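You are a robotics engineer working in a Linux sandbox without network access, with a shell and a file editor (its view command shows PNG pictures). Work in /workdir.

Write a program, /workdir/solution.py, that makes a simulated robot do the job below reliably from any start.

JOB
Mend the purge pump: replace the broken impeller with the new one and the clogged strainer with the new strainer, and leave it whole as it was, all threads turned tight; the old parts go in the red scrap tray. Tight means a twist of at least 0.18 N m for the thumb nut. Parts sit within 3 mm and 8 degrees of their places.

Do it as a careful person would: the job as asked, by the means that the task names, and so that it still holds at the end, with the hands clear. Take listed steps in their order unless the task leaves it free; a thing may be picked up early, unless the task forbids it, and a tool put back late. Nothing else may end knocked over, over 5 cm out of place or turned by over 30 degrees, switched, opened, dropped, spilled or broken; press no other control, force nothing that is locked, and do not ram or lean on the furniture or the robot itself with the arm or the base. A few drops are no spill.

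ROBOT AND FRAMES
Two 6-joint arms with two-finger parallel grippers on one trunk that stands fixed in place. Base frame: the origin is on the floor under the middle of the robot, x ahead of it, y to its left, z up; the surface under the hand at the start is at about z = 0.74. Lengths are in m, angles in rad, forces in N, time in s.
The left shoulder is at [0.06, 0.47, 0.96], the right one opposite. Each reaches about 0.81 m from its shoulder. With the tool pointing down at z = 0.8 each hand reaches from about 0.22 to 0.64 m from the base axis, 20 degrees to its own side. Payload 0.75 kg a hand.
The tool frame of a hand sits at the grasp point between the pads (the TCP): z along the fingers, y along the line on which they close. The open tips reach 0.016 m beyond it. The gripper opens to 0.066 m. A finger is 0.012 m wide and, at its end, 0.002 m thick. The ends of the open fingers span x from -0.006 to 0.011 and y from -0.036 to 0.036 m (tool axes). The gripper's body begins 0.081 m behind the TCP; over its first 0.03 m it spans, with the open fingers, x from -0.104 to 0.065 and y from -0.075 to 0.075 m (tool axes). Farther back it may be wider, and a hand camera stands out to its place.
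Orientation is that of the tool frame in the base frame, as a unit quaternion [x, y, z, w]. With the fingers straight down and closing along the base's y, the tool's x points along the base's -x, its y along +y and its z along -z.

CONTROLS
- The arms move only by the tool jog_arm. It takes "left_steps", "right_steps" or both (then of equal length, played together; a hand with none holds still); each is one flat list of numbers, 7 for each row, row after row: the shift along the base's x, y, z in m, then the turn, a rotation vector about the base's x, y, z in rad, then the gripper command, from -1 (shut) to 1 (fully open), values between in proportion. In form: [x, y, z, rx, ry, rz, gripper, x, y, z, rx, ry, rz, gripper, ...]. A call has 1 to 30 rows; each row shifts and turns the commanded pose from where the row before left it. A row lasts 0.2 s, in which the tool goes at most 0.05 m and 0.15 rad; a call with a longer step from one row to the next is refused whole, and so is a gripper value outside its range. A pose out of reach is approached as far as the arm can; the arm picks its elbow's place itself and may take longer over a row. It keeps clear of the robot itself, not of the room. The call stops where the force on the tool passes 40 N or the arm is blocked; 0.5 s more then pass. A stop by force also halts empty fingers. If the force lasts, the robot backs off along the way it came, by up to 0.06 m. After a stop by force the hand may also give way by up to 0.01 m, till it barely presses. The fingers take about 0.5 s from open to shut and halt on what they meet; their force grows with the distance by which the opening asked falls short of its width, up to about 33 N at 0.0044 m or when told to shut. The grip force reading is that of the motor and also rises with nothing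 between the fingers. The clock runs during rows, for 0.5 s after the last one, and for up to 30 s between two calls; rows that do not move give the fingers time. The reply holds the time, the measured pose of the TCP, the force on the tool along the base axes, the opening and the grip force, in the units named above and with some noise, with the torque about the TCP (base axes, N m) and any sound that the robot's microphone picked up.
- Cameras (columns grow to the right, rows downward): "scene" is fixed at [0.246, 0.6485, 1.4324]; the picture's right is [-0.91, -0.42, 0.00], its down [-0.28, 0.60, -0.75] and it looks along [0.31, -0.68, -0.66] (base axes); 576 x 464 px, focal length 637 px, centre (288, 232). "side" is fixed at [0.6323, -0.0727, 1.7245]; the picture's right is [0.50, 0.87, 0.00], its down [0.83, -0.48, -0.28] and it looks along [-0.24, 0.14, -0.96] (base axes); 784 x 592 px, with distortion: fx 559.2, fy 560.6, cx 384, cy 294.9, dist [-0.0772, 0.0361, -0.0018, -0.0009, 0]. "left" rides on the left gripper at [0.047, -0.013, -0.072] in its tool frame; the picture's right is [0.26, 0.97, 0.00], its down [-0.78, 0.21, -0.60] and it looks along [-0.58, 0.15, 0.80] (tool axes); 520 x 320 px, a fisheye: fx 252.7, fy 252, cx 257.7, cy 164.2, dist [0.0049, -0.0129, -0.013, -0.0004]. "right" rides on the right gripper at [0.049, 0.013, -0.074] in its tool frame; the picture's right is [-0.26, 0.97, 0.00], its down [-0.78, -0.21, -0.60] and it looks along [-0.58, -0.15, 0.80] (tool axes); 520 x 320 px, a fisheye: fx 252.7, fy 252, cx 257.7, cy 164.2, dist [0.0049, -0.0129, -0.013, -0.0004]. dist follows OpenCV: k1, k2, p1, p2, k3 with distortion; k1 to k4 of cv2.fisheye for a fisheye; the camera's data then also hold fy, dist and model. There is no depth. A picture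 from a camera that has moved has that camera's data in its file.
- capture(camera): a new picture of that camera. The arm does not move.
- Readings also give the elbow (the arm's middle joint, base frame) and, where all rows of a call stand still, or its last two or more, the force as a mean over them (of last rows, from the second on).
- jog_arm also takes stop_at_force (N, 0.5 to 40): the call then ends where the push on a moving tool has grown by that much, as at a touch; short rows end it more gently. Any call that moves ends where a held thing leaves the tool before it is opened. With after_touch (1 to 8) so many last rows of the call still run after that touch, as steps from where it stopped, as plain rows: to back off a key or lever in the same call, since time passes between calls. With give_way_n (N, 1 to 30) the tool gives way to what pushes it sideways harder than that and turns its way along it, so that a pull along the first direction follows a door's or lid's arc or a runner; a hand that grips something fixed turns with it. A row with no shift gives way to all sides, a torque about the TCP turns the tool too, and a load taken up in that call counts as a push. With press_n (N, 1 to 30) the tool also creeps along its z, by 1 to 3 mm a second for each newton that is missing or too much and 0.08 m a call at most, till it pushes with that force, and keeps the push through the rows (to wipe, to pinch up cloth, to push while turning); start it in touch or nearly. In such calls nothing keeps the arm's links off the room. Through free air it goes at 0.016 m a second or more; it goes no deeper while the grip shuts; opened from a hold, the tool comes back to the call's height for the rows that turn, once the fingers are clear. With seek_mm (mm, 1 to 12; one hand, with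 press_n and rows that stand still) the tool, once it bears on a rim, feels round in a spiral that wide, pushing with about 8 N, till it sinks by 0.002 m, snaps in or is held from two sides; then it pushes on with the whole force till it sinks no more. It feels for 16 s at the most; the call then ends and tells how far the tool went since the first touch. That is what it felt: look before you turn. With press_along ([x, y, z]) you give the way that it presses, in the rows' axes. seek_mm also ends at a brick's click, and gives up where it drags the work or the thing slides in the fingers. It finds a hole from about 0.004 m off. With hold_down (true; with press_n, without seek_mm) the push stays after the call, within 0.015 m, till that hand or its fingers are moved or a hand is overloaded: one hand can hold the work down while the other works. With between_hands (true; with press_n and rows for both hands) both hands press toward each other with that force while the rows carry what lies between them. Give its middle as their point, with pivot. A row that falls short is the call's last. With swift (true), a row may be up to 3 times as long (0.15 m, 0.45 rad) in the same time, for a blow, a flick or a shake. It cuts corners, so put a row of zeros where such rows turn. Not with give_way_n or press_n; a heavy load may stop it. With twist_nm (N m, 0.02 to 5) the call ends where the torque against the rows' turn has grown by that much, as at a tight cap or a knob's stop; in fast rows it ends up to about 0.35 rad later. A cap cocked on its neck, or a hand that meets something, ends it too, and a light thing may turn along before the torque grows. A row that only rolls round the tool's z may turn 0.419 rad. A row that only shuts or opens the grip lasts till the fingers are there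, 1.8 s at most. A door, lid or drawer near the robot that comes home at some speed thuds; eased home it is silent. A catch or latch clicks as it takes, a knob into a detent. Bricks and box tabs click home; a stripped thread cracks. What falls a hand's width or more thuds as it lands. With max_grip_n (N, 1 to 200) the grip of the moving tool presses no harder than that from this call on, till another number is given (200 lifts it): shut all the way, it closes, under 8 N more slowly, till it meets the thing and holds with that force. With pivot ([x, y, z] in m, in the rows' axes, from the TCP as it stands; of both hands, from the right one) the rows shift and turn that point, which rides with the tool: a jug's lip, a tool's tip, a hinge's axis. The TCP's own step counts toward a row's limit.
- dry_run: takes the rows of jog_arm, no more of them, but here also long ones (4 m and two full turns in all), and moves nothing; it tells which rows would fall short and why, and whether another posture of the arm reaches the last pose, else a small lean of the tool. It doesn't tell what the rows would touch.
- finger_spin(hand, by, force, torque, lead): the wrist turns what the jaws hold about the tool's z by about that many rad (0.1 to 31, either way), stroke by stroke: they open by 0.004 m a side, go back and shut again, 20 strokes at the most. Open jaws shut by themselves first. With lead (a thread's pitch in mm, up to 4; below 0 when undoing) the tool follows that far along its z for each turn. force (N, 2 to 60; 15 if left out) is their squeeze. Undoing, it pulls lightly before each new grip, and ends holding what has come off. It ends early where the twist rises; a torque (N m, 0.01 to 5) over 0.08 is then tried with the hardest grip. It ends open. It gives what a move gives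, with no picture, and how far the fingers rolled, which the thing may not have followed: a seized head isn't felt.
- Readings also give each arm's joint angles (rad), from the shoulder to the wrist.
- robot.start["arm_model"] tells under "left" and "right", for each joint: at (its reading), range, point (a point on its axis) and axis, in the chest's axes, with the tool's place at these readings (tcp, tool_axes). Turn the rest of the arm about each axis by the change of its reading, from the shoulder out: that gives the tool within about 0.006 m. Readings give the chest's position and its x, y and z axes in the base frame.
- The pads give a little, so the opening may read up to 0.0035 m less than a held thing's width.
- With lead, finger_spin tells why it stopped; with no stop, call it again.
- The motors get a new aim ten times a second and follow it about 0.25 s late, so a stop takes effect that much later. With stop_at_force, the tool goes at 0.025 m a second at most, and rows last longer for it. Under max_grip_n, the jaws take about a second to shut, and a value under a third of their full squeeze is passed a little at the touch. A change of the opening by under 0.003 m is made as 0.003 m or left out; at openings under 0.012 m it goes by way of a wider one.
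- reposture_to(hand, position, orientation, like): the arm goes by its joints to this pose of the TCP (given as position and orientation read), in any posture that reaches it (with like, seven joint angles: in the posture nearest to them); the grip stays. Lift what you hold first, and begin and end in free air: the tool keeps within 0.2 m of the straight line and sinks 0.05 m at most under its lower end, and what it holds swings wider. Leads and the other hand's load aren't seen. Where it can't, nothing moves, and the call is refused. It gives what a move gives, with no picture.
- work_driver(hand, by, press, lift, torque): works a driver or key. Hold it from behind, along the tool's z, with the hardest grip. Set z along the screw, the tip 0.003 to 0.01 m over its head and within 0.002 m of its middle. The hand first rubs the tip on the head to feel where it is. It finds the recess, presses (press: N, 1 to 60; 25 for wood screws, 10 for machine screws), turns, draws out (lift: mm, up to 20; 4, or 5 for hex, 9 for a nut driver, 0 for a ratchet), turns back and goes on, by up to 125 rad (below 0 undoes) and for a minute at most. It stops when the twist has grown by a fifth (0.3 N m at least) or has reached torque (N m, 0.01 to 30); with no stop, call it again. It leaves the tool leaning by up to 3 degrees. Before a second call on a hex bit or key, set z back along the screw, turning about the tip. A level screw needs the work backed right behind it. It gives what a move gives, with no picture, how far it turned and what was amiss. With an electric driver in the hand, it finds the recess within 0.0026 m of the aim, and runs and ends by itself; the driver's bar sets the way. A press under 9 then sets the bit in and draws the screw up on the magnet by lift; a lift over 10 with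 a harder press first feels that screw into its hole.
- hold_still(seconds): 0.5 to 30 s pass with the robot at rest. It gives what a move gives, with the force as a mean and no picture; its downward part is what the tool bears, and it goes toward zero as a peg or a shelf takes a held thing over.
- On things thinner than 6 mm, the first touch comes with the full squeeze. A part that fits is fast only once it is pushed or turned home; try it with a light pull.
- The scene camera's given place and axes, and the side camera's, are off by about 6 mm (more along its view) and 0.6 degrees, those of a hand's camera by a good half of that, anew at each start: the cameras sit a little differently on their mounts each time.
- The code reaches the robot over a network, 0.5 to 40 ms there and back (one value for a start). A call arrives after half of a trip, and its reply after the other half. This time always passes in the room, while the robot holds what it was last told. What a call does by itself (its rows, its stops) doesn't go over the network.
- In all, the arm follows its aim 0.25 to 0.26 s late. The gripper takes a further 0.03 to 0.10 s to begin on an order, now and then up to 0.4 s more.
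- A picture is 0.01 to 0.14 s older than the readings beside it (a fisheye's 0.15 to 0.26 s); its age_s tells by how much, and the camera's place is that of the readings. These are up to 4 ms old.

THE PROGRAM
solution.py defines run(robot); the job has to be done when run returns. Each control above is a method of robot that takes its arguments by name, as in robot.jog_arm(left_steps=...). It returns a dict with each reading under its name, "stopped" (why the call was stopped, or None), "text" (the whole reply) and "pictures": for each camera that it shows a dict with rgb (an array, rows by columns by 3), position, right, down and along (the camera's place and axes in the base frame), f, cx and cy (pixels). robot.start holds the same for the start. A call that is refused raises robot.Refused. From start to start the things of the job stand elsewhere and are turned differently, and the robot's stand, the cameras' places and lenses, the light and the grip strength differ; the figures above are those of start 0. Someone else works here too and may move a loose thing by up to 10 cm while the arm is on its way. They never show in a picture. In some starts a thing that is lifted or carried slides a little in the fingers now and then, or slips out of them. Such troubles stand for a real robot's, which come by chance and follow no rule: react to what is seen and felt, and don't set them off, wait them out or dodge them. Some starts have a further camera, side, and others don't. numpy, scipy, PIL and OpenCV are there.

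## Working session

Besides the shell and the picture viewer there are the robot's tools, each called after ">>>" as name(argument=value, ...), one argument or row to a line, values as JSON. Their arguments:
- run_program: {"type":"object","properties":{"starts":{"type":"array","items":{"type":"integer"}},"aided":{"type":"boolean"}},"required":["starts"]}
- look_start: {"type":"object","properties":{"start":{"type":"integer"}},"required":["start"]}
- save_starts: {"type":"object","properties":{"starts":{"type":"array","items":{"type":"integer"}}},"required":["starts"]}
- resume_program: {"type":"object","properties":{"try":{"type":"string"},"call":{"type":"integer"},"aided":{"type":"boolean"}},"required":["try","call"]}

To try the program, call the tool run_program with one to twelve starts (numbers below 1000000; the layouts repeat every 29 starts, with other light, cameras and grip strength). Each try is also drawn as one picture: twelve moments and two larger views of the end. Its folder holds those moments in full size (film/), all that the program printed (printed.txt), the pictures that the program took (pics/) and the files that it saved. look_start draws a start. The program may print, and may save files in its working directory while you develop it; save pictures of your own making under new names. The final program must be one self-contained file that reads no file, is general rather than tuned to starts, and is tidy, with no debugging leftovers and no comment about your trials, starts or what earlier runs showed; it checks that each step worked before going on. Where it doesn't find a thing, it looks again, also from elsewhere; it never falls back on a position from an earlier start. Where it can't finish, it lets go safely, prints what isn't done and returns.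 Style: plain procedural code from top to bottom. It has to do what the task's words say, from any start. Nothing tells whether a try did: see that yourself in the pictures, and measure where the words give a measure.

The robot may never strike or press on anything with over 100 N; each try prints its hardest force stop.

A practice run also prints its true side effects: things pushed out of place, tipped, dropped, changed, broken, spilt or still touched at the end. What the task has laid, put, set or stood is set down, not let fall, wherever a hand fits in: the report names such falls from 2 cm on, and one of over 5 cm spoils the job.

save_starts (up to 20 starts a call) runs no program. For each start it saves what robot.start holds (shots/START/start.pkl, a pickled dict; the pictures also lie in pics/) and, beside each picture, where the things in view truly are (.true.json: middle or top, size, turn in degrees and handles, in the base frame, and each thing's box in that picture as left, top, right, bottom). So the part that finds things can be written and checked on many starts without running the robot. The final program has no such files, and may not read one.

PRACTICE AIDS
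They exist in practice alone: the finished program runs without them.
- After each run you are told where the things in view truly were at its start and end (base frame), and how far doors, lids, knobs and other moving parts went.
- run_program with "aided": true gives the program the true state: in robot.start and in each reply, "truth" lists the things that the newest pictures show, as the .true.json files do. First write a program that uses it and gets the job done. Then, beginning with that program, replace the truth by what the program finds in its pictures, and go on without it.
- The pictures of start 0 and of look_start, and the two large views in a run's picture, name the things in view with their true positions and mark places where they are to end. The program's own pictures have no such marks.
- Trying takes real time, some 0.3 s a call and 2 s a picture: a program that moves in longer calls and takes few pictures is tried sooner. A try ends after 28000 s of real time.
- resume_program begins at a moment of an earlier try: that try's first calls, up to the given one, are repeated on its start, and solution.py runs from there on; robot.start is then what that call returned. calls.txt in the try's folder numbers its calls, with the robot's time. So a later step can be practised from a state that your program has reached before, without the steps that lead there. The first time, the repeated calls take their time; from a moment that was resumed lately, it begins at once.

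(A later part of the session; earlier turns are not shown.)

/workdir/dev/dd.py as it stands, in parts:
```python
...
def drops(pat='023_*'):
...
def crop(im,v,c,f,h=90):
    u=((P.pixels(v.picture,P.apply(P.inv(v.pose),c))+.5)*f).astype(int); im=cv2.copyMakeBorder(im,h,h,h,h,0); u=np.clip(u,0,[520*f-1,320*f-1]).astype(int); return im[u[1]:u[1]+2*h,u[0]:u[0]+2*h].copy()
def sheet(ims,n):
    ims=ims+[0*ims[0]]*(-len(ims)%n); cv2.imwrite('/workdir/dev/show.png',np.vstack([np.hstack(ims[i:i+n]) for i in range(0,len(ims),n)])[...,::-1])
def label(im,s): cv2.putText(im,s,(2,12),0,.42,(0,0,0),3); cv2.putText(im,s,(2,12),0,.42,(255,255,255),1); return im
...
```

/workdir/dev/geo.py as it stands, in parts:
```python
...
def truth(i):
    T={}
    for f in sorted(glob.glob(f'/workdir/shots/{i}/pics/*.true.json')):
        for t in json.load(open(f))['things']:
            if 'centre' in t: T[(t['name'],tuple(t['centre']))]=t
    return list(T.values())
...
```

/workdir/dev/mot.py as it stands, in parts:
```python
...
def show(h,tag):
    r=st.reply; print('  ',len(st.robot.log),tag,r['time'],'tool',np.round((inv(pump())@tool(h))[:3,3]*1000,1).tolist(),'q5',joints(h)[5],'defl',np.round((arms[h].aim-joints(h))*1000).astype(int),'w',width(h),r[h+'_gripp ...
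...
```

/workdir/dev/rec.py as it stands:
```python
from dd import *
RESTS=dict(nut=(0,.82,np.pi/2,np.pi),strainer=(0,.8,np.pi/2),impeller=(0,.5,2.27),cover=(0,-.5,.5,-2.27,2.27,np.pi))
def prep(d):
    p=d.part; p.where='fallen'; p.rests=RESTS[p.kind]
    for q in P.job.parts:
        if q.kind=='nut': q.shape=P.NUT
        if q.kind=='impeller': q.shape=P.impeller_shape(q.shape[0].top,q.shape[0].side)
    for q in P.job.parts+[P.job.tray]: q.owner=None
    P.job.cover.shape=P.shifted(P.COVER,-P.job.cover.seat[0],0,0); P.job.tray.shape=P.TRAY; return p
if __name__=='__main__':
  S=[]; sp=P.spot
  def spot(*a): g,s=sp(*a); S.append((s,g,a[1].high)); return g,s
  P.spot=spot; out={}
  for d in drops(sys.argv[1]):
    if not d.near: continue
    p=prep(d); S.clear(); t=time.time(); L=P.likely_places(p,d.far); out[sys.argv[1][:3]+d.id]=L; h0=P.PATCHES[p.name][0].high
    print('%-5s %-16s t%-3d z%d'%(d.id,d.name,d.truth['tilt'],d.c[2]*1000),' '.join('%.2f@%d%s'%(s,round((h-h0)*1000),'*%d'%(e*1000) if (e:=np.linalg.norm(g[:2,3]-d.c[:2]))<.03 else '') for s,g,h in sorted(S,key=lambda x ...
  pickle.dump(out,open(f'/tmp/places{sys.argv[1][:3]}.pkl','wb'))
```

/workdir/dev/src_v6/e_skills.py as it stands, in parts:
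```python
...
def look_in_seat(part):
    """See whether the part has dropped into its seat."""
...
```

```bash
cd /workdir; cat > dev/summ2.sh <<'E'
for d in runs/$1_start${2:-*}; do echo "== $d $(tail -1 $d/out.txt) hovers $(grep -c hover $d/out.txt)"; grep -E "^  !|Trouble|False|Error|Not done|INJECT|HANDLE|RECOG|RELEASE|look_in_seat.*" $d/out.txt | grep -v injected | sed 's/Trouble trying to/T:/' | cut -c1-135 | uniq; grep -E "stroke|STEP screw" $d/out.txt | awk '{ if ($2=="stroke") {a=b;b=c;c=$NF} else printf "  twist %s %s %s;",a,b,c } END {print ""}'; done
E
bash dev/summ2.sh 025
```

```text
== runs/025_start112 real 2480 cpu 54 hovers 7
  twist 0.12 0.29 0.34;  twist 0.13 0.26 0.36;
== runs/025_start113 real 2449 cpu 55 hovers 5
  twist 0.1 0.35 0.45;  twist 0.21 0.27 0.34;
== runs/025_start120 real 2475 cpu 58 hovers 5
  ! 126 stopped in row 4 (left hand): the held thing left the tool; the commanded pose is now the measured one ['stopped in row 4 (left
T: take off the left nut: the left arm stopped in row 4 (left hand): the held thing left the tool; the commanded pose is now the measur
   fit 133 look_in_seat 0.70 d -0.4 -0.7 0.5 | 1 -2 -1 at 402.0 -4.6 749.5
   fit 133 look_in_seat 0.66 d 0.0 -0.1 -0.1 | 0 0 0 at 408.2 61.0 829.4
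T: fit the cover: the cover does not show where it was
  twist 0.15 0.23 0.39;  twist 0.16 0.28 0.4;
== runs/025_start200 real 1950 cpu 131 hovers 0
INJECT left nut 430.2 217.9 873.2
  ! 150 None ['heard: thud']
   fit 158 look_in_seat 0.68 d 0.3 -0.3 0.4 | 5 -5 2 at 407.5 -21.9 749.4
   fit 158 look_in_seat 0.03 d 0.0 0.0 0.0 | 0 0 0 at 371.7 33.4 829.5
RECOG 174 left nut 0.56 True t0 430.6 217.2 757.5 | true 427 219 758 y132 t0
HANDLE 174 left w25 depth 0.0 tool tilt 0.01 y.z 0.00
RELEASE 192 tilt 0.01 low 0.6 at 452.7 268.8
  ! 265 stopped in row 4 (right hand): the held thing left the tool; the commanded pose is now the measured one ['stopped in row 4 (rig
T: take off the right nut: the right arm stopped in row 4 (right hand): the held thing left the tool; the commanded pose is now the mea
INJECT cover 405.0 -67.9 865.8
   fit 327 look_in_seat 0.41 d -1.8 4.0 -3.2 | 32 -19 8 at 406.7 -17.2 745.8
   fit 327 look_in_seat 0.47 d -0.0 -0.0 0.0 | 1 0 0 at 421.5 -43.5 811.3
RECOG 343 cover 0.33 True t0 303.7 -93.7 762.1 | true 291 -91 760 y-55 t180
RECOG 345 cover 0.32 True t1 302.0 -97.7 757.9 | true 291 -91 760 y-55 t180
RECOG 347 cover 0.11 False t8 613.2 -366.6 757.2 | true 291 -91 760 y-55 t180
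RECOG 350 cover 0.13 False t1 617.9 -359.3 754.1 | true 291 -91 760 y-55 t180
RECOG 353 cover 0.52 False t0 402.8 -21.6 831.1 | true 291 -91 760 y-55 t180
T: take off the cover: the cover is not to be seen
   fit 359 look_in_seat 0.44 d 4.9 0.1 -2.0 | 50 -62 4 at 413.5 -21.1 747.0
   fit 359 look_in_seat 0.45 d 0.0 -0.2 0.1 | 0 -1 0 at 425.4 -48.8 812.6
RECOG 375 cover 0.31 True t1 302.3 -98.0 758.5 | true 291 -91 760 y-55 t180
RECOG 377 cover 0.33 True t0 303.3 -93.8 762.3 | true 291 -91 760 y-55 t180
RECOG 379 cover 0.23 False t137 617.7 -362.5 760.7 | true 291 -91 760 y-55 t180
RECOG 382 cover 0.16 False t120 610.8 -368.6 755.1 | true 291 -91 760 y-55 t180
RECOG 385 cover 0.50 False t1 408.8 -29.1 833.2 | true 291 -91 760 y-55 t180
T: take off the cover: the cover is not to be seen
   fit 391 look_in_seat 0.40 d -2.6 2.3 -1.2 | 25 -15 8 at 406.0 -18.9 747.8
   fit 391 look_in_seat 0.46 d -0.0 -0.0 0.1 | 0 0 0 at 421.0 -44.7 813.5
RECOG 407 cover 0.32 True t0 302.7 -93.4 762.1 | true 291 -91 760 y-55 t180
RECOG 409 cover 0.32 True t0 303.8 -94.3 762.3 | true 291 -91 760 y-55 t180
RECOG 411 cover 0.13 False t6 613.9 -369.6 754.2 | true 291 -91 760 y-55 t180
RECOG 414 cover 0.28 False t132 618.9 -367.6 759.1 | true 291 -91 760 y-55 t180
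RECOG 417 cover 0.51 False t0 408.3 -29.9 832.2 | true 291 -91 760 y-55 t180
T: take off the cover: the cover is not to be seen
   fit 423 look_in_seat 0.41 d -2.7 3.2 -0.8 | 26 -19 8 at 405.9 -18.0 748.2
   fit 423 look_in_seat 0.47 d -0.0 0.0 0.0 | 0 0 0 at 420.6 -43.8 813.9
RECOG 439 cover 0.34 True t0 303.2 -94.2 762.2 | true 291 -91 760 y-55 t180
RECOG 441 cover 0.33 True t0 304.0 -93.3 762.0 | true 291 -91 760 y-55 t180
RECOG 443 cover 0.28 False t134 617.6 -367.4 760.1 | true 291 -91 760 y-55 t180
RECOG 446 cover 0.51 False t0 403.6 -19.8 833.1 | true 291 -91 760 y-55 t180
RECOG 449 cover 0.23 False t9 532.7 416.5 753.0 | true 291 -91 760 y-55 t180
T: take off the cover: the cover is not to be seen
   fit 456 look_in_seat 0.41 d -1.8 4.2 -0.8 | 27 -21 8 at 406.8 -17.0 748.2
   fit 456 look_in_seat 0.48 d -0.0 -0.0 0.0 | 0 0 0 at 421.4 -43.0 813.9
RECOG 472 cover 0.33 True t0 303.8 -94.3 762.2 | true 291 -91 760 y-55 t180
RECOG 474 cover 0.33 True t0 303.0 -94.2 762.3 | true 291 -91 760 y-55 t180
RECOG 476 cover 0.12 False t2 611.8 -357.6 756.4 | true 291 -91 760 y-55 t180
RECOG 479 cover 0.12 False t7 616.2 -359.3 756.6 | true 291 -91 760 y-55 t180
RECOG 482 cover 0.52 False t0 402.4 -20.7 832.2 | true 291 -91 760 y-55 t180
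T: take off the cover: the cover is not to be seen
   fit 488 look_in_seat 0.41 d -1.8 4.2 -0.4 | 32 -17 7 at 406.7 -16.9 748.6
   fit 488 look_in_seat 0.47 d -0.0 -0.0 0.1 | 1 -1 0 at 421.6 -43.2 814.2
RECOG 504 cover 0.33 True t0 303.5 -94.2 762.2 | true 291 -91 760 y-55 t180
RECOG 506 cover 0.33 True t0 303.7 -93.9 761.9 | true 291 -91 760 y-55 t180
RECOG 509 cover 0.27 False t139 613.1 -365.2 758.7 | true 291 -91 760 y-55 t180
RECOG 512 cover 0.11 False t15 616.9 -354.8 755.3 | true 291 -91 760 y-55 t180
RECOG 515 cover 0.51 False t118 409.3 -17.2 840.7 | true 291 -91 760 y-55 t180
T: take off the cover: the cover is not to be seen
STEP take off the cover False
Not done: take off the cover; put the broken impeller in the tray; fit the new impeller; put the clogged strainer in the tray; fit the 

== runs/025_start201 real 2216 cpu 122 hovers 1
INJECT right nut 394.7 -96.9 860.6
   fit 268 look_in_seat 0.63 d -0.3 -0.5 -0.2 | -4 -1 0 at 391.6 -30.5 748.8
   fit 268 look_in_seat 0.69 d -0.0 0.1 0.1 | 0 0 0 at 394.3 -96.1 829.2
INJECT new strainer 392.1 22.9 864.3
   fit 416 look_in_seat 0.55 d -0.2 -0.0 0.3 | -2 0 2 at 389.8 -29.9 749.3
   fit 416 look_in_seat 0.08 d -0.0 -0.1 0.0 | 0 0 0 at 390.9 -58.9 803.4
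RECOG 432 new strainer 0.42 True t45 485.2 52.9 766.7 | true 488 46 761 y109 t90
RECOG 436 new strainer 0.48 False t38 395.0 -19.9 833.2 | true 488 46 761 y109 t90
RECOG 438 new strainer 0.54 False t86 413.1 -104.9 824.3 | true 488 46 761 y109 t90
RECOG 441 new strainer 0.37 False t39 447.2 279.3 762.4 | true 488 46 761 y109 t90
RECOG 444 new strainer 0.58 False t98 344.7 50.4 768.3 | true 488 46 761 y109 t90
RECOG 447 new strainer 0.28 False t9 530.4 -448.0 753.5 | true 488 46 761 y109 t90
RECOG 450 new strainer 0.57 False t77 350.8 -115.3 767.7 | true 488 46 761 y109 t90
RECOG 453 new strainer 0.31 False t90 469.8 185.5 762.8 | true 488 46 761 y109 t90
RECOG 457 new strainer 0.40 False t84 551.4 -247.6 762.6 | true 488 46 761 y109 t90
RECOG 459 new strainer 0.41 False t96 551.5 -348.8 761.2 | true 488 46 761 y109 t90
T: fit the new strainer: the new strainer is not to be seen
   fit 466 look_in_seat 0.56 d 0.1 -1.0 0.9 | -3 -1 1 at 390.1 -30.9 749.9
   fit 466 look_in_seat 0.08 d 0.0 0.0 0.0 | 0 0 0 at 391.1 -59.7 804.0
RECOG 482 new strainer 0.44 True t45 487.5 54.0 767.6 | true 488 46 761 y109 t90
HANDLE 482 left w23 depth 0.0 tool tilt 0.20 y.z 0.00
T: fit the new strainer: the new strainer does not show where it lay
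   fit 491 look_in_seat 0.56 d -0.3 0.0 0.9 | -4 0 -1 at 389.7 -29.9 749.9
   fit 491 look_in_seat 0.08 d 0.0 0.1 -0.0 | 0 0 0 at 390.7 -58.6 804.0
RECOG 507 new strainer 0.39 True t45 485.0 53.7 766.8 | true 488 46 761 y109 t90
RECOG 511 new strainer 0.44 True t47 385.6 -20.1 835.4 | true 488 46 761 y109 t90
HANDLE 511 left w23 depth 0.0 tool tilt 0.08 y.z -0.01
T: fit the new strainer: the new strainer does not show where it lay
   fit 523 look_in_seat 0.56 d -0.2 0.5 0.5 | 2 -1 0 at 389.8 -29.4 749.5
   fit 523 look_in_seat 0.08 d 0.0 0.0 0.0 | 0 0 0 at 390.8 -58.4 803.5
RECOG 539 new strainer 0.43 True t45 485.3 53.2 766.6 | true 488 46 761 y109 t90
HANDLE 539 left w23 depth 0.005 tool tilt 0.19 y.z -0.18
T: fit the new strainer: the new strainer does not show where it lay
   fit 548 look_in_seat 0.58 d -0.4 0.4 0.6 | 0 0 1 at 389.6 -29.5 749.6
   fit 548 look_in_seat 0.07 d 0.1 0.1 -0.0 | 0 0 0 at 390.7 -58.4 803.6
RECOG 564 new strainer 0.48 True t45 485.6 53.1 766.7 | true 488 46 761 y109 t90
HANDLE 564 left w23 depth 0.005 tool tilt 0.19 y.z -0.18
T: fit the new strainer: the new strainer does not show where it lay
   fit 573 look_in_seat 0.56 d -0.1 0.8 -0.1 | 0 1 1 at 389.8 -29.1 748.9
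   fit 573 look_in_seat 0.07 d 0.1 0.1 0.0 | 0 0 0 at 391.1 -58.0 802.9
RECOG 589 new strainer 0.42 True t45 486.2 52.1 767.4 | true 488 46 761 y109 t90
RECOG 593 new strainer 0.42 True t48 388.6 -17.7 836.8 | true 488 46 761 y109 t90
RECOG 595 new strainer 0.33 False t49 409.4 -90.8 835.7 | true 488 46 761 y109 t90
RECOG 598 new strainer 0.38 False t41 445.9 280.5 761.1 | true 488 46 761 y109 t90
RECOG 601 new strainer 0.57 False t99 345.4 51.3 768.2 | true 488 46 761 y109 t90
RECOG 604 new strainer 0.41 True t88 334.8 -397.9 748.7 | true 488 46 761 y109 t90
RECOG 607 new strainer 0.57 False t81 348.3 -111.0 766.8 | true 488 46 761 y109 t90
RECOG 609 new strainer 0.52 False t79 464.7 -253.7 763.3 | true 488 46 761 y109 t90
RECOG 612 new strainer 0.31 True t45 410.1 263.7 767.9 | true 488 46 761 y109 t90
RECOG 615 new strainer 0.35 False t86 578.2 -365.9 767.7 | true 488 46 761 y109 t90
T: fit the new strainer: the new strainer is not to be seen
STEP fit the new strainer False
Not done: fit the new strainer; fit the cover; screw the left nut tight; screw the right nut tight; put the pump back in its place

== runs/025_start202 real 2826 cpu 78 hovers 5
INJECT cover 362.6 -131.2 870.1
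  ! 290 None ['heard: thud']
   fit 298 look_in_seat 0.41 d 5.2 -0.9 -14.3 | -12 8 -1 at 419.9 -9.7 734.7
   fit 298 look_in_seat 0.41 d -0.0 -0.0 -0.0 | 0 0 0 at 427.8 -37.0 800.9
RECOG 314 cover 0.77 True t0 353.8 -104.4 759.9 | true 356 -104 760 y-74 t0
HANDLE 314 right w34 depth 0.0 tool tilt 0.01 y.z -0.00
RELEASE 331 tilt 0.01 low -0.3 at 341.4 -206.1
INJECT broken impeller 405.2 10.1 845.5
   fit 358 look_in_seat 0.73 d 0.1 0.2 -1.0 | 0 -5 0 at 412.9 -7.7 748.0
   fit 358 look_in_seat 0.55 d 0.1 0.0 0.1 | 1 -1 0 at 407.5 13.1 802.1
INJECT new impeller 404.8 160.1 865.5
  ! 398 None ['heard: thud']
   fit 406 look_in_seat 0.62 d 3.2 -1.3 1.2 | -9 -9 1 at 415.7 -9.1 750.2
   fit 406 look_in_seat 0.25 d 0.4 -0.3 0.2 | 0 0 0 at 410.3 11.9 804.2
RECOG 422 new impeller 0.80 True t0 405.4 159.4 761.8 | true 407 160 762 y61 t0
HANDLE 422 left w13 depth 0.0 tool tilt 0.01 y.z -0.00
RELEASE 440 tilt 0.01 low 0.3 at 422.1 223.8
  twist 0.25 0.33 0.4;  twist 0.23 0.36 0.46;
== runs/025_start203 real 2798 cpu 88 hovers 5
INJECT left nut 352.8 69.8 857.4
   fit 140 look_in_seat 0.71 d 0.4 -0.0 1.2 | -1 0 0 at 377.4 7.5 750.2
   fit 140 look_in_seat 0.64 d 0.2 0.1 -0.1 | 0 0 0 at 354.4 69.6 830.0
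INJECT right nut 414.4 -102.7 873.9
  ! 255 None ['heard: thud']
   fit 263 look_in_seat 0.60 d -0.8 0.4 0.5 | 2 -2 2 at 380.1 7.7 749.5
   fit 263 look_in_seat 0.08 d -0.0 0.0 0.0 | 0 0 0 at 404.5 -53.7 829.5
RECOG 279 right nut 0.65 True t0 412.9 -100.9 757.3 | true 412 -105 758 y84 t0
HANDLE 279 right w25 depth 0.005 tool tilt 0.10 y.z 0.00
RELEASE 296 tilt 0.01 low 1.5 at 439.9 -252.5
T: take off the cover: the pump does not show where it was
INJECT clogged strainer 563.2 -106.4 863.5
  ! 427 None ['heard: thud']
   fit 435 look_in_seat 0.70 d 0.3 0.6 0.5 | 1 2 -1 at 379.7 8.7 749.5
   fit 435 look_in_seat 0.23 d -0.1 0.2 0.0 | 0 0 0 at 390.3 -18.2 803.5
RECOG 451 clogged strainer 0.74 True t92 577.3 -103.5 760.7 | true 572 -110 765 y-75 t90
  ! 491 stopped in row 7 (left hand): the held thing left the tool; the commanded pose is now the measured one ['stopped in row 7 (left
T: fit the cover: the left arm stopped in row 7 (left hand): the held thing left the tool; the commanded pose is now the measured one
   fit 498 look_in_seat 0.36 d 3.3 0.1 -6.1 | 7 2 5 at 382.2 9.1 742.9
   fit 498 look_in_seat 0.33 d -0.0 -0.0 0.0 | 0 0 0 at 374.2 29.0 809.1
RECOG 514 cover 0.73 True t0 535.2 202.1 759.2 | true 537 197 760 y-94 t0
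HANDLE 514 left w26 depth 0.0 tool tilt 0.00 y.z -0.00
RELEASE 535 tilt 0.00 low -0.4 at 458.5 203.1
  twist 0.2 0.27 0.37;  twist 0.21 0.34 0.28;
== runs/025_start204 real 3026 cpu 98 hovers 5
INJECT left nut 511.0 331.4 878.4
  ! 164 None ['heard: thud']
   fit 172 look_in_seat 0.66 d 1.0 1.0 0.8 | 7 -5 3 at 364.6 5.0 749.8
   fit 172 look_in_seat 0.03 d -0.1 0.1 -0.0 | 0 0 0 at 319.3 52.9 829.9
RECOG 188 left nut 0.69 True t0 512.3 332.2 759.6 | true 517 329 758 y136 t0
HANDLE 188 left w25 depth 0.0 tool tilt 0.01 y.z 0.00
RELEASE 206 tilt 0.01 low 0.2 at 510.0 330.3
INJECT broken impeller 389.0 -21.3 868.2
   fit 350 look_in_seat 0.57 d 2.1 -0.4 0.0 | 4 -6 -1 at 368.5 5.1 749.0
   fit 350 look_in_seat 0.33 d 0.3 0.2 0.2 | 0 0 0 at 353.9 20.9 803.2
RECOG 366 broken impeller 0.61 True t136 394.2 -16.4 823.6 | true 391 -22 844 y-57 t0
HANDLE 366 right w41 depth 0.005 tool tilt 0.04 y.z -0.04
RELEASE 389 tilt 1.72 low -0.7 at 327.6 -122.6
RECOG 409 broken impeller 0.77 True t0 343.9 -119.7 760.1 | true 345 -120 762 y-111 t0
HANDLE 409 right w13 depth 0.0 tool tilt 0.00 y.z -0.00
RELEASE 425 tilt 0.01 low -1.0 at 327.9 -116.7
INJECT right nut 380.5 -154.7 874.0
  ! 677 None ['heard: thud']
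   fit 685 look_in_seat 0.50 d 1.5 0.9 -2.3 | -3 5 3 at 366.1 4.0 746.7
   fit 685 look_in_seat 0.04 d 0.0 -0.0 -0.0 | 0 0 0 at 410.4 -45.1 826.6
RECOG 701 right nut 0.67 True t0 379.4 -155.4 756.9 | true 380 -155 758 y-40 t0
HANDLE 701 right w25 depth 0.0 tool tilt 0.00 y.z -0.00
RELEASE 720 tilt 0.03 low -0.2 at 358.9 -175.6
  twist 0.24 0.31 0.42;  twist 0.17 0.35 0.45;
== runs/025_start205 real 2172 cpu 221 hovers 0
INJECT right nut 364.8 -144.4 859.1
  ! 219 None ['heard: thud']
   fit 226 look_in_seat 0.57 d -1.1 0.1 -0.1 | 2 2 2 at 349.7 -77.2 748.9
   fit 226 look_in_seat 0.07 d 0.0 -0.1 -0.0 | 0 0 0 at 366.9 -141.3 828.7
RECOG 242 right nut 0.17 False t89 401.1 -225.8 761.7 | true 419 175 758 y53 t0
RECOG 245 right nut 0.35 False t90 432.7 249.0 761.7 | true 419 175 758 y53 t0
RECOG 248 right nut 0.64 False t97 329.3 -171.6 770.6 | true 419 175 758 y53 t0
RECOG 250 right nut 0.66 False t91 356.1 -163.7 833.4 | true 419 175 758 y53 t0
RECOG 252 right nut 0.41 False t100 370.1 -51.5 836.5 | true 419 175 758 y53 t0
RECOG 255 right nut 0.47 False t102 439.8 278.6 751.3 | true 419 175 758 y53 t0
RECOG 259 right nut 0.46 False t95 282.5 -17.7 768.0 | true 419 175 758 y53 t0
RECOG 262 right nut 0.50 False t100 422.0 311.4 753.0 | true 419 175 758 y53 t0
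RECOG 266 right nut 0.60 False t60 558.2 -60.3 773.0 | true 419 175 758 y53 t0
RECOG 269 right nut 0.64 False t114 577.7 -140.2 768.1 | true 419 175 758 y53 t0
T: take off the right nut: the right nut is not to be seen
   fit 275 look_in_seat 0.58 d -0.7 0.3 0.3 | 1 1 2 at 350.2 -77.1 749.3
   fit 275 look_in_seat 0.11 d -0.0 0.1 0.0 | 0 0 0 at 367.2 -140.9 829.2
RECOG 290 right nut 0.29 False t46 439.2 268.8 759.8 | true 419 175 758 y53 t0
RECOG 293 right nut 0.68 False t97 328.2 -171.2 770.3 | true 419 175 758 y53 t0
RECOG 295 right nut 0.60 False t95 342.3 -423.9 752.7 | true 419 175 758 y53 t0
RECOG 298 right nut 0.65 False t92 369.3 -160.3 836.3 | true 419 175 758 y53 t0
RECOG 301 right nut 0.45 False t102 440.2 278.5 752.0 | true 419 175 758 y53 t0
RECOG 305 right nut 0.52 False t64 313.2 -3.2 773.2 | true 419 175 758 y53 t0
RECOG 307 right nut 0.59 False t105 373.7 -43.0 835.0 | true 419 175 758 y53 t0
RECOG 310 right nut 0.34 False t90 458.4 254.8 761.6 | true 419 175 758 y53 t0
RECOG 313 right nut 0.61 False t51 566.7 -75.8 774.6 | true 419 175 758 y53 t0
RECOG 316 right nut 0.66 False t57 580.1 -128.7 764.4 | true 419 175 758 y53 t0
T: take off the right nut: the right nut is not to be seen
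   fit 322 look_in_seat 0.56 d 0.1 0.6 1.0 | 3 0 0 at 350.9 -76.7 750.0
   fit 322 look_in_seat 0.07 d -0.0 -0.0 0.0 | 0 0 0 at 367.9 -140.8 829.8
RECOG 337 right nut 0.29 False t89 435.5 267.6 761.6 | true 419 175 758 y53 t0
RECOG 340 right nut 0.15 False t90 395.6 -236.8 761.6 | true 419 175 758 y53 t0
RECOG 342 right nut 0.63 False t97 329.8 -171.1 769.6 | true 419 175 758 y53 t0
RECOG 344 right nut 0.70 False t92 357.5 -163.5 836.1 | true 419 175 758 y53 t0
RECOG 347 right nut 0.50 False t102 441.0 278.3 752.1 | true 419 175 758 y53 t0
RECOG 350 right nut 0.53 False t99 423.5 309.2 751.3 | true 419 175 758 y53 t0
RECOG 354 right nut 0.45 False t96 283.1 -17.2 765.4 | true 419 175 758 y53 t0
RECOG 356 right nut 0.35 False t78 377.4 -62.4 834.9 | true 419 175 758 y53 t0
RECOG 358 right nut 0.54 False t95 573.4 -163.8 758.3 | true 419 175 758 y53 t0
RECOG 361 right nut 0.58 False t51 566.4 -73.5 774.8 | true 419 175 758 y53 t0
T: take off the right nut: the right nut is not to be seen
   fit 367 look_in_seat 0.57 d -0.7 -0.1 -0.4 | 1 2 0 at 350.2 -77.4 748.6
   fit 367 look_in_seat 0.06 d 0.0 -0.0 -0.0 | 0 0 0 at 367.3 -141.4 828.5
RECOG 382 right nut 0.34 False t90 430.0 249.3 762.0 | true 419 175 758 y53 t0
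RECOG 385 right nut 0.18 False t90 404.4 -228.0 762.0 | true 419 175 758 y53 t0
RECOG 387 right nut 0.63 False t97 328.2 -171.4 770.3 | true 419 175 758 y53 t0
RECOG 389 right nut 0.67 False t91 372.3 -159.8 839.4 | true 419 175 758 y53 t0
RECOG 392 right nut 0.37 False t86 442.9 270.4 751.7 | true 419 175 758 y53 t0
RECOG 395 right nut 0.56 False t100 424.0 308.9 752.7 | true 419 175 758 y53 t0
RECOG 399 right nut 0.45 False t99 379.0 -48.7 837.3 | true 419 175 758 y53 t0
RECOG 401 right nut 0.43 False t80 277.2 -19.0 763.9 | true 419 175 758 y53 t0
RECOG 403 right nut 0.56 False t58 580.9 -142.6 763.4 | true 419 175 758 y53 t0
RECOG 406 right nut 0.45 False t54 577.7 -58.1 758.0 | true 419 175 758 y53 t0
T: take off the right nut: the right nut is not to be seen
   fit 412 look_in_seat 0.55 d -0.3 0.4 0.5 | 2 1 1 at 350.5 -77.0 749.5
   fit 412 look_in_seat 0.06 d 0.0 -0.0 -0.0 | 0 0 0 at 367.6 -140.9 829.3
RECOG 427 right nut 0.35 False t89 438.1 257.8 762.2 | true 419 175 758 y53 t0
RECOG 430 right nut 0.54 False t86 330.4 -395.6 753.8 | true 419 175 758 y53 t0
RECOG 433 right nut 0.64 False t97 329.6 -170.9 771.1 | true 419 175 758 y53 t0
RECOG 435 right nut 0.60 False t105 378.8 -62.2 836.6 | true 419 175 758 y53 t0
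RECOG 438 right nut 0.59 False t77 452.9 258.2 756.0 | true 419 175 758 y53 t0
RECOG 442 right nut 0.68 False t92 372.8 -160.6 839.5 | true 419 175 758 y53 t0
RECOG 444 right nut 0.43 False t96 283.6 -17.7 764.1 | true 419 175 758 y53 t0
RECOG 447 right nut 0.48 False t89 493.5 257.3 761.3 | true 419 175 758 y53 t0
RECOG 450 right nut 0.64 False t57 579.0 -134.7 766.0 | true 419 175 758 y53 t0
RECOG 453 right nut 0.63 False t52 566.6 -72.2 773.5 | true 419 175 758 y53 t0
T: take off the right nut: the right nut is not to be seen
   fit 459 look_in_seat 0.57 d -0.5 0.4 0.6 | 3 1 1 at 350.4 -77.0 749.6
   fit 459 look_in_seat 0.09 d -0.1 0.1 0.0 | 0 0 0 at 367.3 -140.9 829.5
RECOG 474 right nut 0.30 False t89 439.9 269.0 762.1 | true 419 175 758 y53 t0
RECOG 477 right nut 0.62 False t95 341.5 -423.3 755.1 | true 419 175 758 y53 t0
RECOG 480 right nut 0.69 False t92 356.3 -163.9 835.2 | true 419 175 758 y53 t0
RECOG 483 right nut 0.36 False t87 442.3 270.1 751.8 | true 419 175 758 y53 t0
RECOG 487 right nut 0.64 False t97 327.8 -171.2 770.1 | true 419 175 758 y53 t0
RECOG 490 right nut 0.61 False t93 268.5 5.7 769.7 | true 419 175 758 y53 t0
RECOG 493 right nut 0.49 False t92 377.0 -44.4 835.3 | true 419 175 758 y53 t0
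RECOG 496 right nut 0.25 False t89 469.4 261.6 761.7 | true 419 175 758 y53 t0
RECOG 499 right nut 0.62 False t51 564.0 -69.8 777.1 | true 419 175 758 y53 t0
T: take off the right nut: the right nut is not to be seen
STEP take off the right nut False
Not done: take off the right nut; take off the cover; put the broken impeller in the tray; fit the new impeller; put the clogged strain

== runs/025_start3 real 2232 cpu 51 hovers 5
T: screw the left nut tight: the left nut does not show where it was
  twist 0.26 0.32 0.45;  twist 0.13 0.31 0.4;
```

```bash
cd /workdir && cat dev/show.py; grep -n "fit 482" runs/025_start201/out.txt | cut -c1-110; grep -A6 "HANDLE 482" runs/025_start201/out.txt | cut -c1-120; grep -B12 -A3 "pump does not show" runs/025_start203/out.txt | cut -c1-140
```

```text
import sys; sys.path.insert(0,'/workdir/dev')
from wrap import *
P=load(); run=sys.argv[1]; F=fits(run); ims=[]
for a in sys.argv[2:]:
    n,i=(a.split(':')+['-1'])[:2]; f=[f for f in F if f['n']==int(n)][int(i)]
    ims.append(draw(P,view(P,f),f['solids'],f['T'],1.5,f['ground']))
if len(ims)%2 and len(ims)>1: ims.append(0*ims[0])
cv2.imwrite('/workdir/dev/show.png',(np.vstack([np.hstack(ims[i:i+2]) for i in range(0,len(ims),2)]))[...,::-1])
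463:   fit 482 <genexpr> 0.32 d -0.8 1.6 -0.4 | 0 -2 0 at 489.2 55.6 748.6
464:   fit 482 <genexpr> 0.18 d -6.5 3.7 -0.6 | 0 2 177 at 483.5 67.7 757.0
465:   fit 482 <genexpr> 0.19 d -5.1 2.2 -0.8 | -1 1 93 at 479.0 64.3 756.8
466:   fit 482 <genexpr> 0.18 d -5.3 1.7 -0.5 | -2 2 173 at 475.2 58.8 757.2
467:   fit 482 <genexpr> 0.30 d -4.7 -1.7 -0.1 | 0 -6 142 at 475.7 49.2 757.5
468:   fit 482 <genexpr> 0.36 d -5.5 -0.3 -0.5 | 1 0 -72 at 478.6 45.5 757.1
469:   fit 482 <genexpr> 0.26 d 2.3 -0.9 -1.2 | -1 -6 361 at 492.3 43.1 756.4
470:   fit 482 <genexpr> 0.32 d 2.2 2.5 -0.6 | 5 1 174 at 498.1 48.4 757.0
471:   fit 482 <genexpr> 0.44 d -2.1 1.3 0.2 | 2 0 126 at 497.4 52.2 757.8
472:   fit 482 <genexpr> 0.36 d -2.0 -3.0 -0.3 | -5 -2 -359 at 497.5 54.1 757.3
473:   fit 482 <genexpr> 0.22 d -2.7 5.1 -0.0 | -4 -1 -163 at 493.2 67.2 757.6
474:   fit 482 <genexpr> 0.23 d -10.5 1.3 0.1 | -5 -1 312 at 479.5 69.3 761.1
475:   fit 482 <genexpr> 0.22 d -4.2 0.2 -0.5 | -2 -2 231 at 477.5 65.5 760.5
476:   fit 482 <genexpr> 0.28 d -0.6 -10.4 -0.9 | 0 -1 420 at 476.0 47.9 760.1
477:   fit 482 <genexpr> 0.36 d -1.2 -2.7 0.3 | -1 3 29 at 475.5 46.9 761.3
478:   fit 482 <genexpr> 0.28 d -5.1 3.3 -0.2 | -2 2 -311 at 476.7 46.0 760.8
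479:   fit 482 <genexpr> 0.24 d 1.4 4.0 0.0 | -6 -1 342 at 491.4 44.0 761.0
480:   fit 482 <genexpr> 0.22 d 0.5 4.5 -0.5 | -1 -1 228 at 498.7 47.1 760.5
481:   fit 482 <genexpr> 0.28 d 0.5 1.2 -0.9 | 0 -1 419 at 503.9 50.8 760.1
482:   fit 482 <genexpr> 0.35 d -1.4 -2.0 0.3 | -1 3 28 at 501.9 56.3 761.3
483:   fit 482 <genexpr> 0.28 d 1.0 -2.8 -0.2 | -2 2 -313 at 499.2 62.5 760.8
HANDLE 482 left w23 depth 0.0 tool tilt 0.20 y.z 0.00
   fit 485 see_fallen 0.30 d 2.4 -2.4 3.7 | -21 77 -36 at 499.8 49.7 761.5
Trouble trying to fit the new strainer: the new strainer does not show where it lay
   fit 491 look_in_seat 0.56 d -0.3 0.0 0.9 | -4 0 -1 at 389.7 -29.9 749.9
   fit 491 look_in_seat 0.08 d 0.0 0.1 -0.0 | 0 0 0 at 390.7 -58.6 804.0
   spot 504 find_board 0.70 433.0 -66.0 -90
   spot 504 spot 0.32 418.0 -33.0 0
HANDLE 279 right w25 depth 0.005 tool tilt 0.10 y.z 0.00
   fit 281 see_fallen 0.68 d 1.1 -3.1 1.1 | -69 16 0 at 413.9 -104.0 749.1
   fit 283 see_fallen 0.60 d 0.3 0.3 1.3 | -1 0 0 at 414.2 -103.7 750.4
   fit 286 see_fallen 0.56 d -0.7 -0.2 0.6 | 0 0 0 at 413.5 -104.0 751.0
   fit 291 look 0.62 d -0.1 -0.5 -0.4 | -1 2 -1 at 413.8 -106.6 772.0
RELEASE 296 tilt 0.01 low 1.5 at 439.9 -252.5
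   fit 300 see_loose 0.56 d 1.0 1.0 0.0 | 0 0 0 at 440.6 -251.9 750.5
STEP take off the right nut True
MARK 4 300 t 502.5 | body 380 6 793 y-69 t0; new impel 443 200 762 y-112 t0; new strai 418 -161 763 y-87 t0; pump cove 380 7 826 y-69 t0; th
   fit 304 see_pump 0.50 d -2.6 0.8 0.3 | -10 2 5 at 378.2 8.1 749.3
   fit 306 see_pump 0.44 d 0.3 -1.5 0.9 | -9 0 -1 at 378.6 8.2 749.9
   fit 306 see_pump 0.44 d 0.3 -1.8 1.0 | -13 0 -2 at 378.6 7.9 750.0
Trouble trying to take off the cover: the pump does not show where it was
   spot 323 spot 0.51 370.0 12.0 -63
   spot 323 spot 0.38 376.0 12.0 -69
   fit 326 find_pump 0.67 d 1.8 -2.8 0.0 | -4 8 27 at 377.8 9.2 749.0
```

```bash
cd /workdir && python3 dev/show.py 025_start201 482:14 485 && cp dev/show.png /tmp/a.png && python3 dev/show.py 025_start203 304 306 && python3 -c "
import cv2,numpy as np
cv2.imwrite('dev/show.png',np.vstack([cv2.imread('/tmp/a.png'),cv2.imread('dev/show.png')]))"; grep -h see_pump runs/02[15]*/out.txt | awk '{print $4}' | sort | uniq -c | head -22 | awk '{printf "%s:%s ",$2,$1}'
```

```text
0.37:1 0.44:2 0.45:3 0.46:1 0.47:2 0.48:1 0.49:1 0.50:4 0.51:1 0.52:2 0.53:7 0.54:12 0.55:12 0.56:11 0.57:8 0.58:18 0.59:11 0.60:23 0.61:27 0.62:31 0.63:55 0.64:66 
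```

View /workdir/dev/show.png

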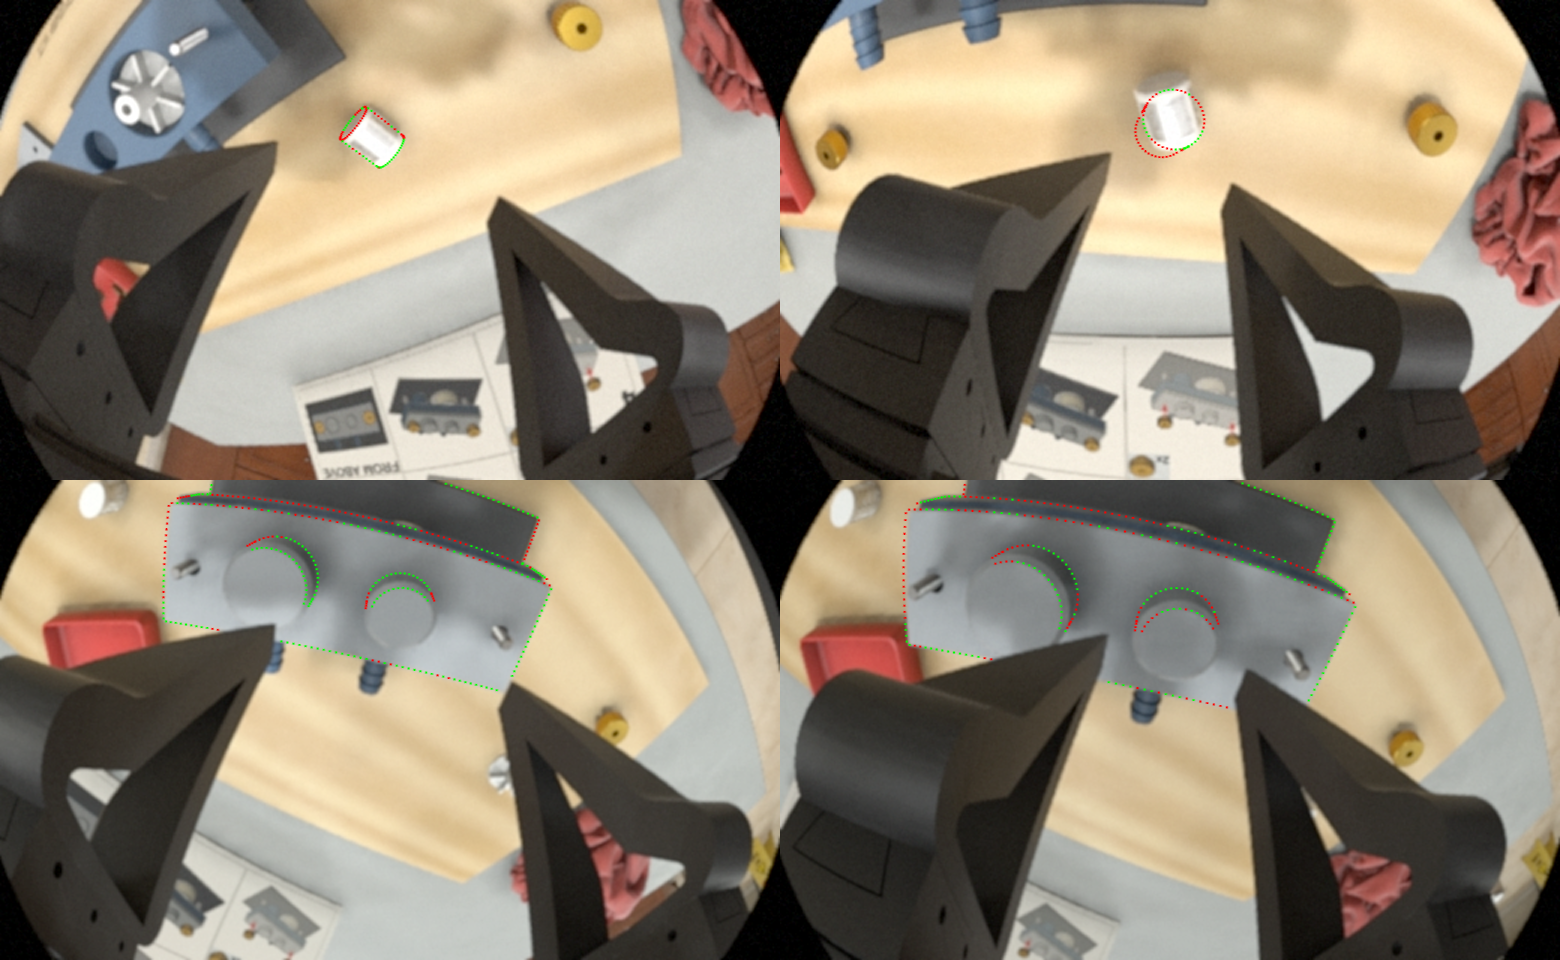

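```bash
cd /workdir/dev && cat > /tmp/z.py <<'E'
import sys; sys.path.insert(0,'/workdir/dev')
from rec import *
ims=[]
for d in drops('02[34]_*'):
    if d.id in('2.5','4.6','11.1','0.2') and 'strainer' in d.name:
        for v in d.near: ims.append(label(crop(cv2.resize(v.picture['rgb'],None,fx=4,fy=4,interpolation=cv2.INTER_CUBIC),v,d.c,4,130),d.id))
    if d.name=='cover' and d.truth['tilt']>50:
        for v in d.near: ims.append(label(crop(v.picture['rgb'],v,d.c,1,130),d.id))
sheet(ims,6)
E
python3 /tmp/z.py
```

```text
(no output)
```

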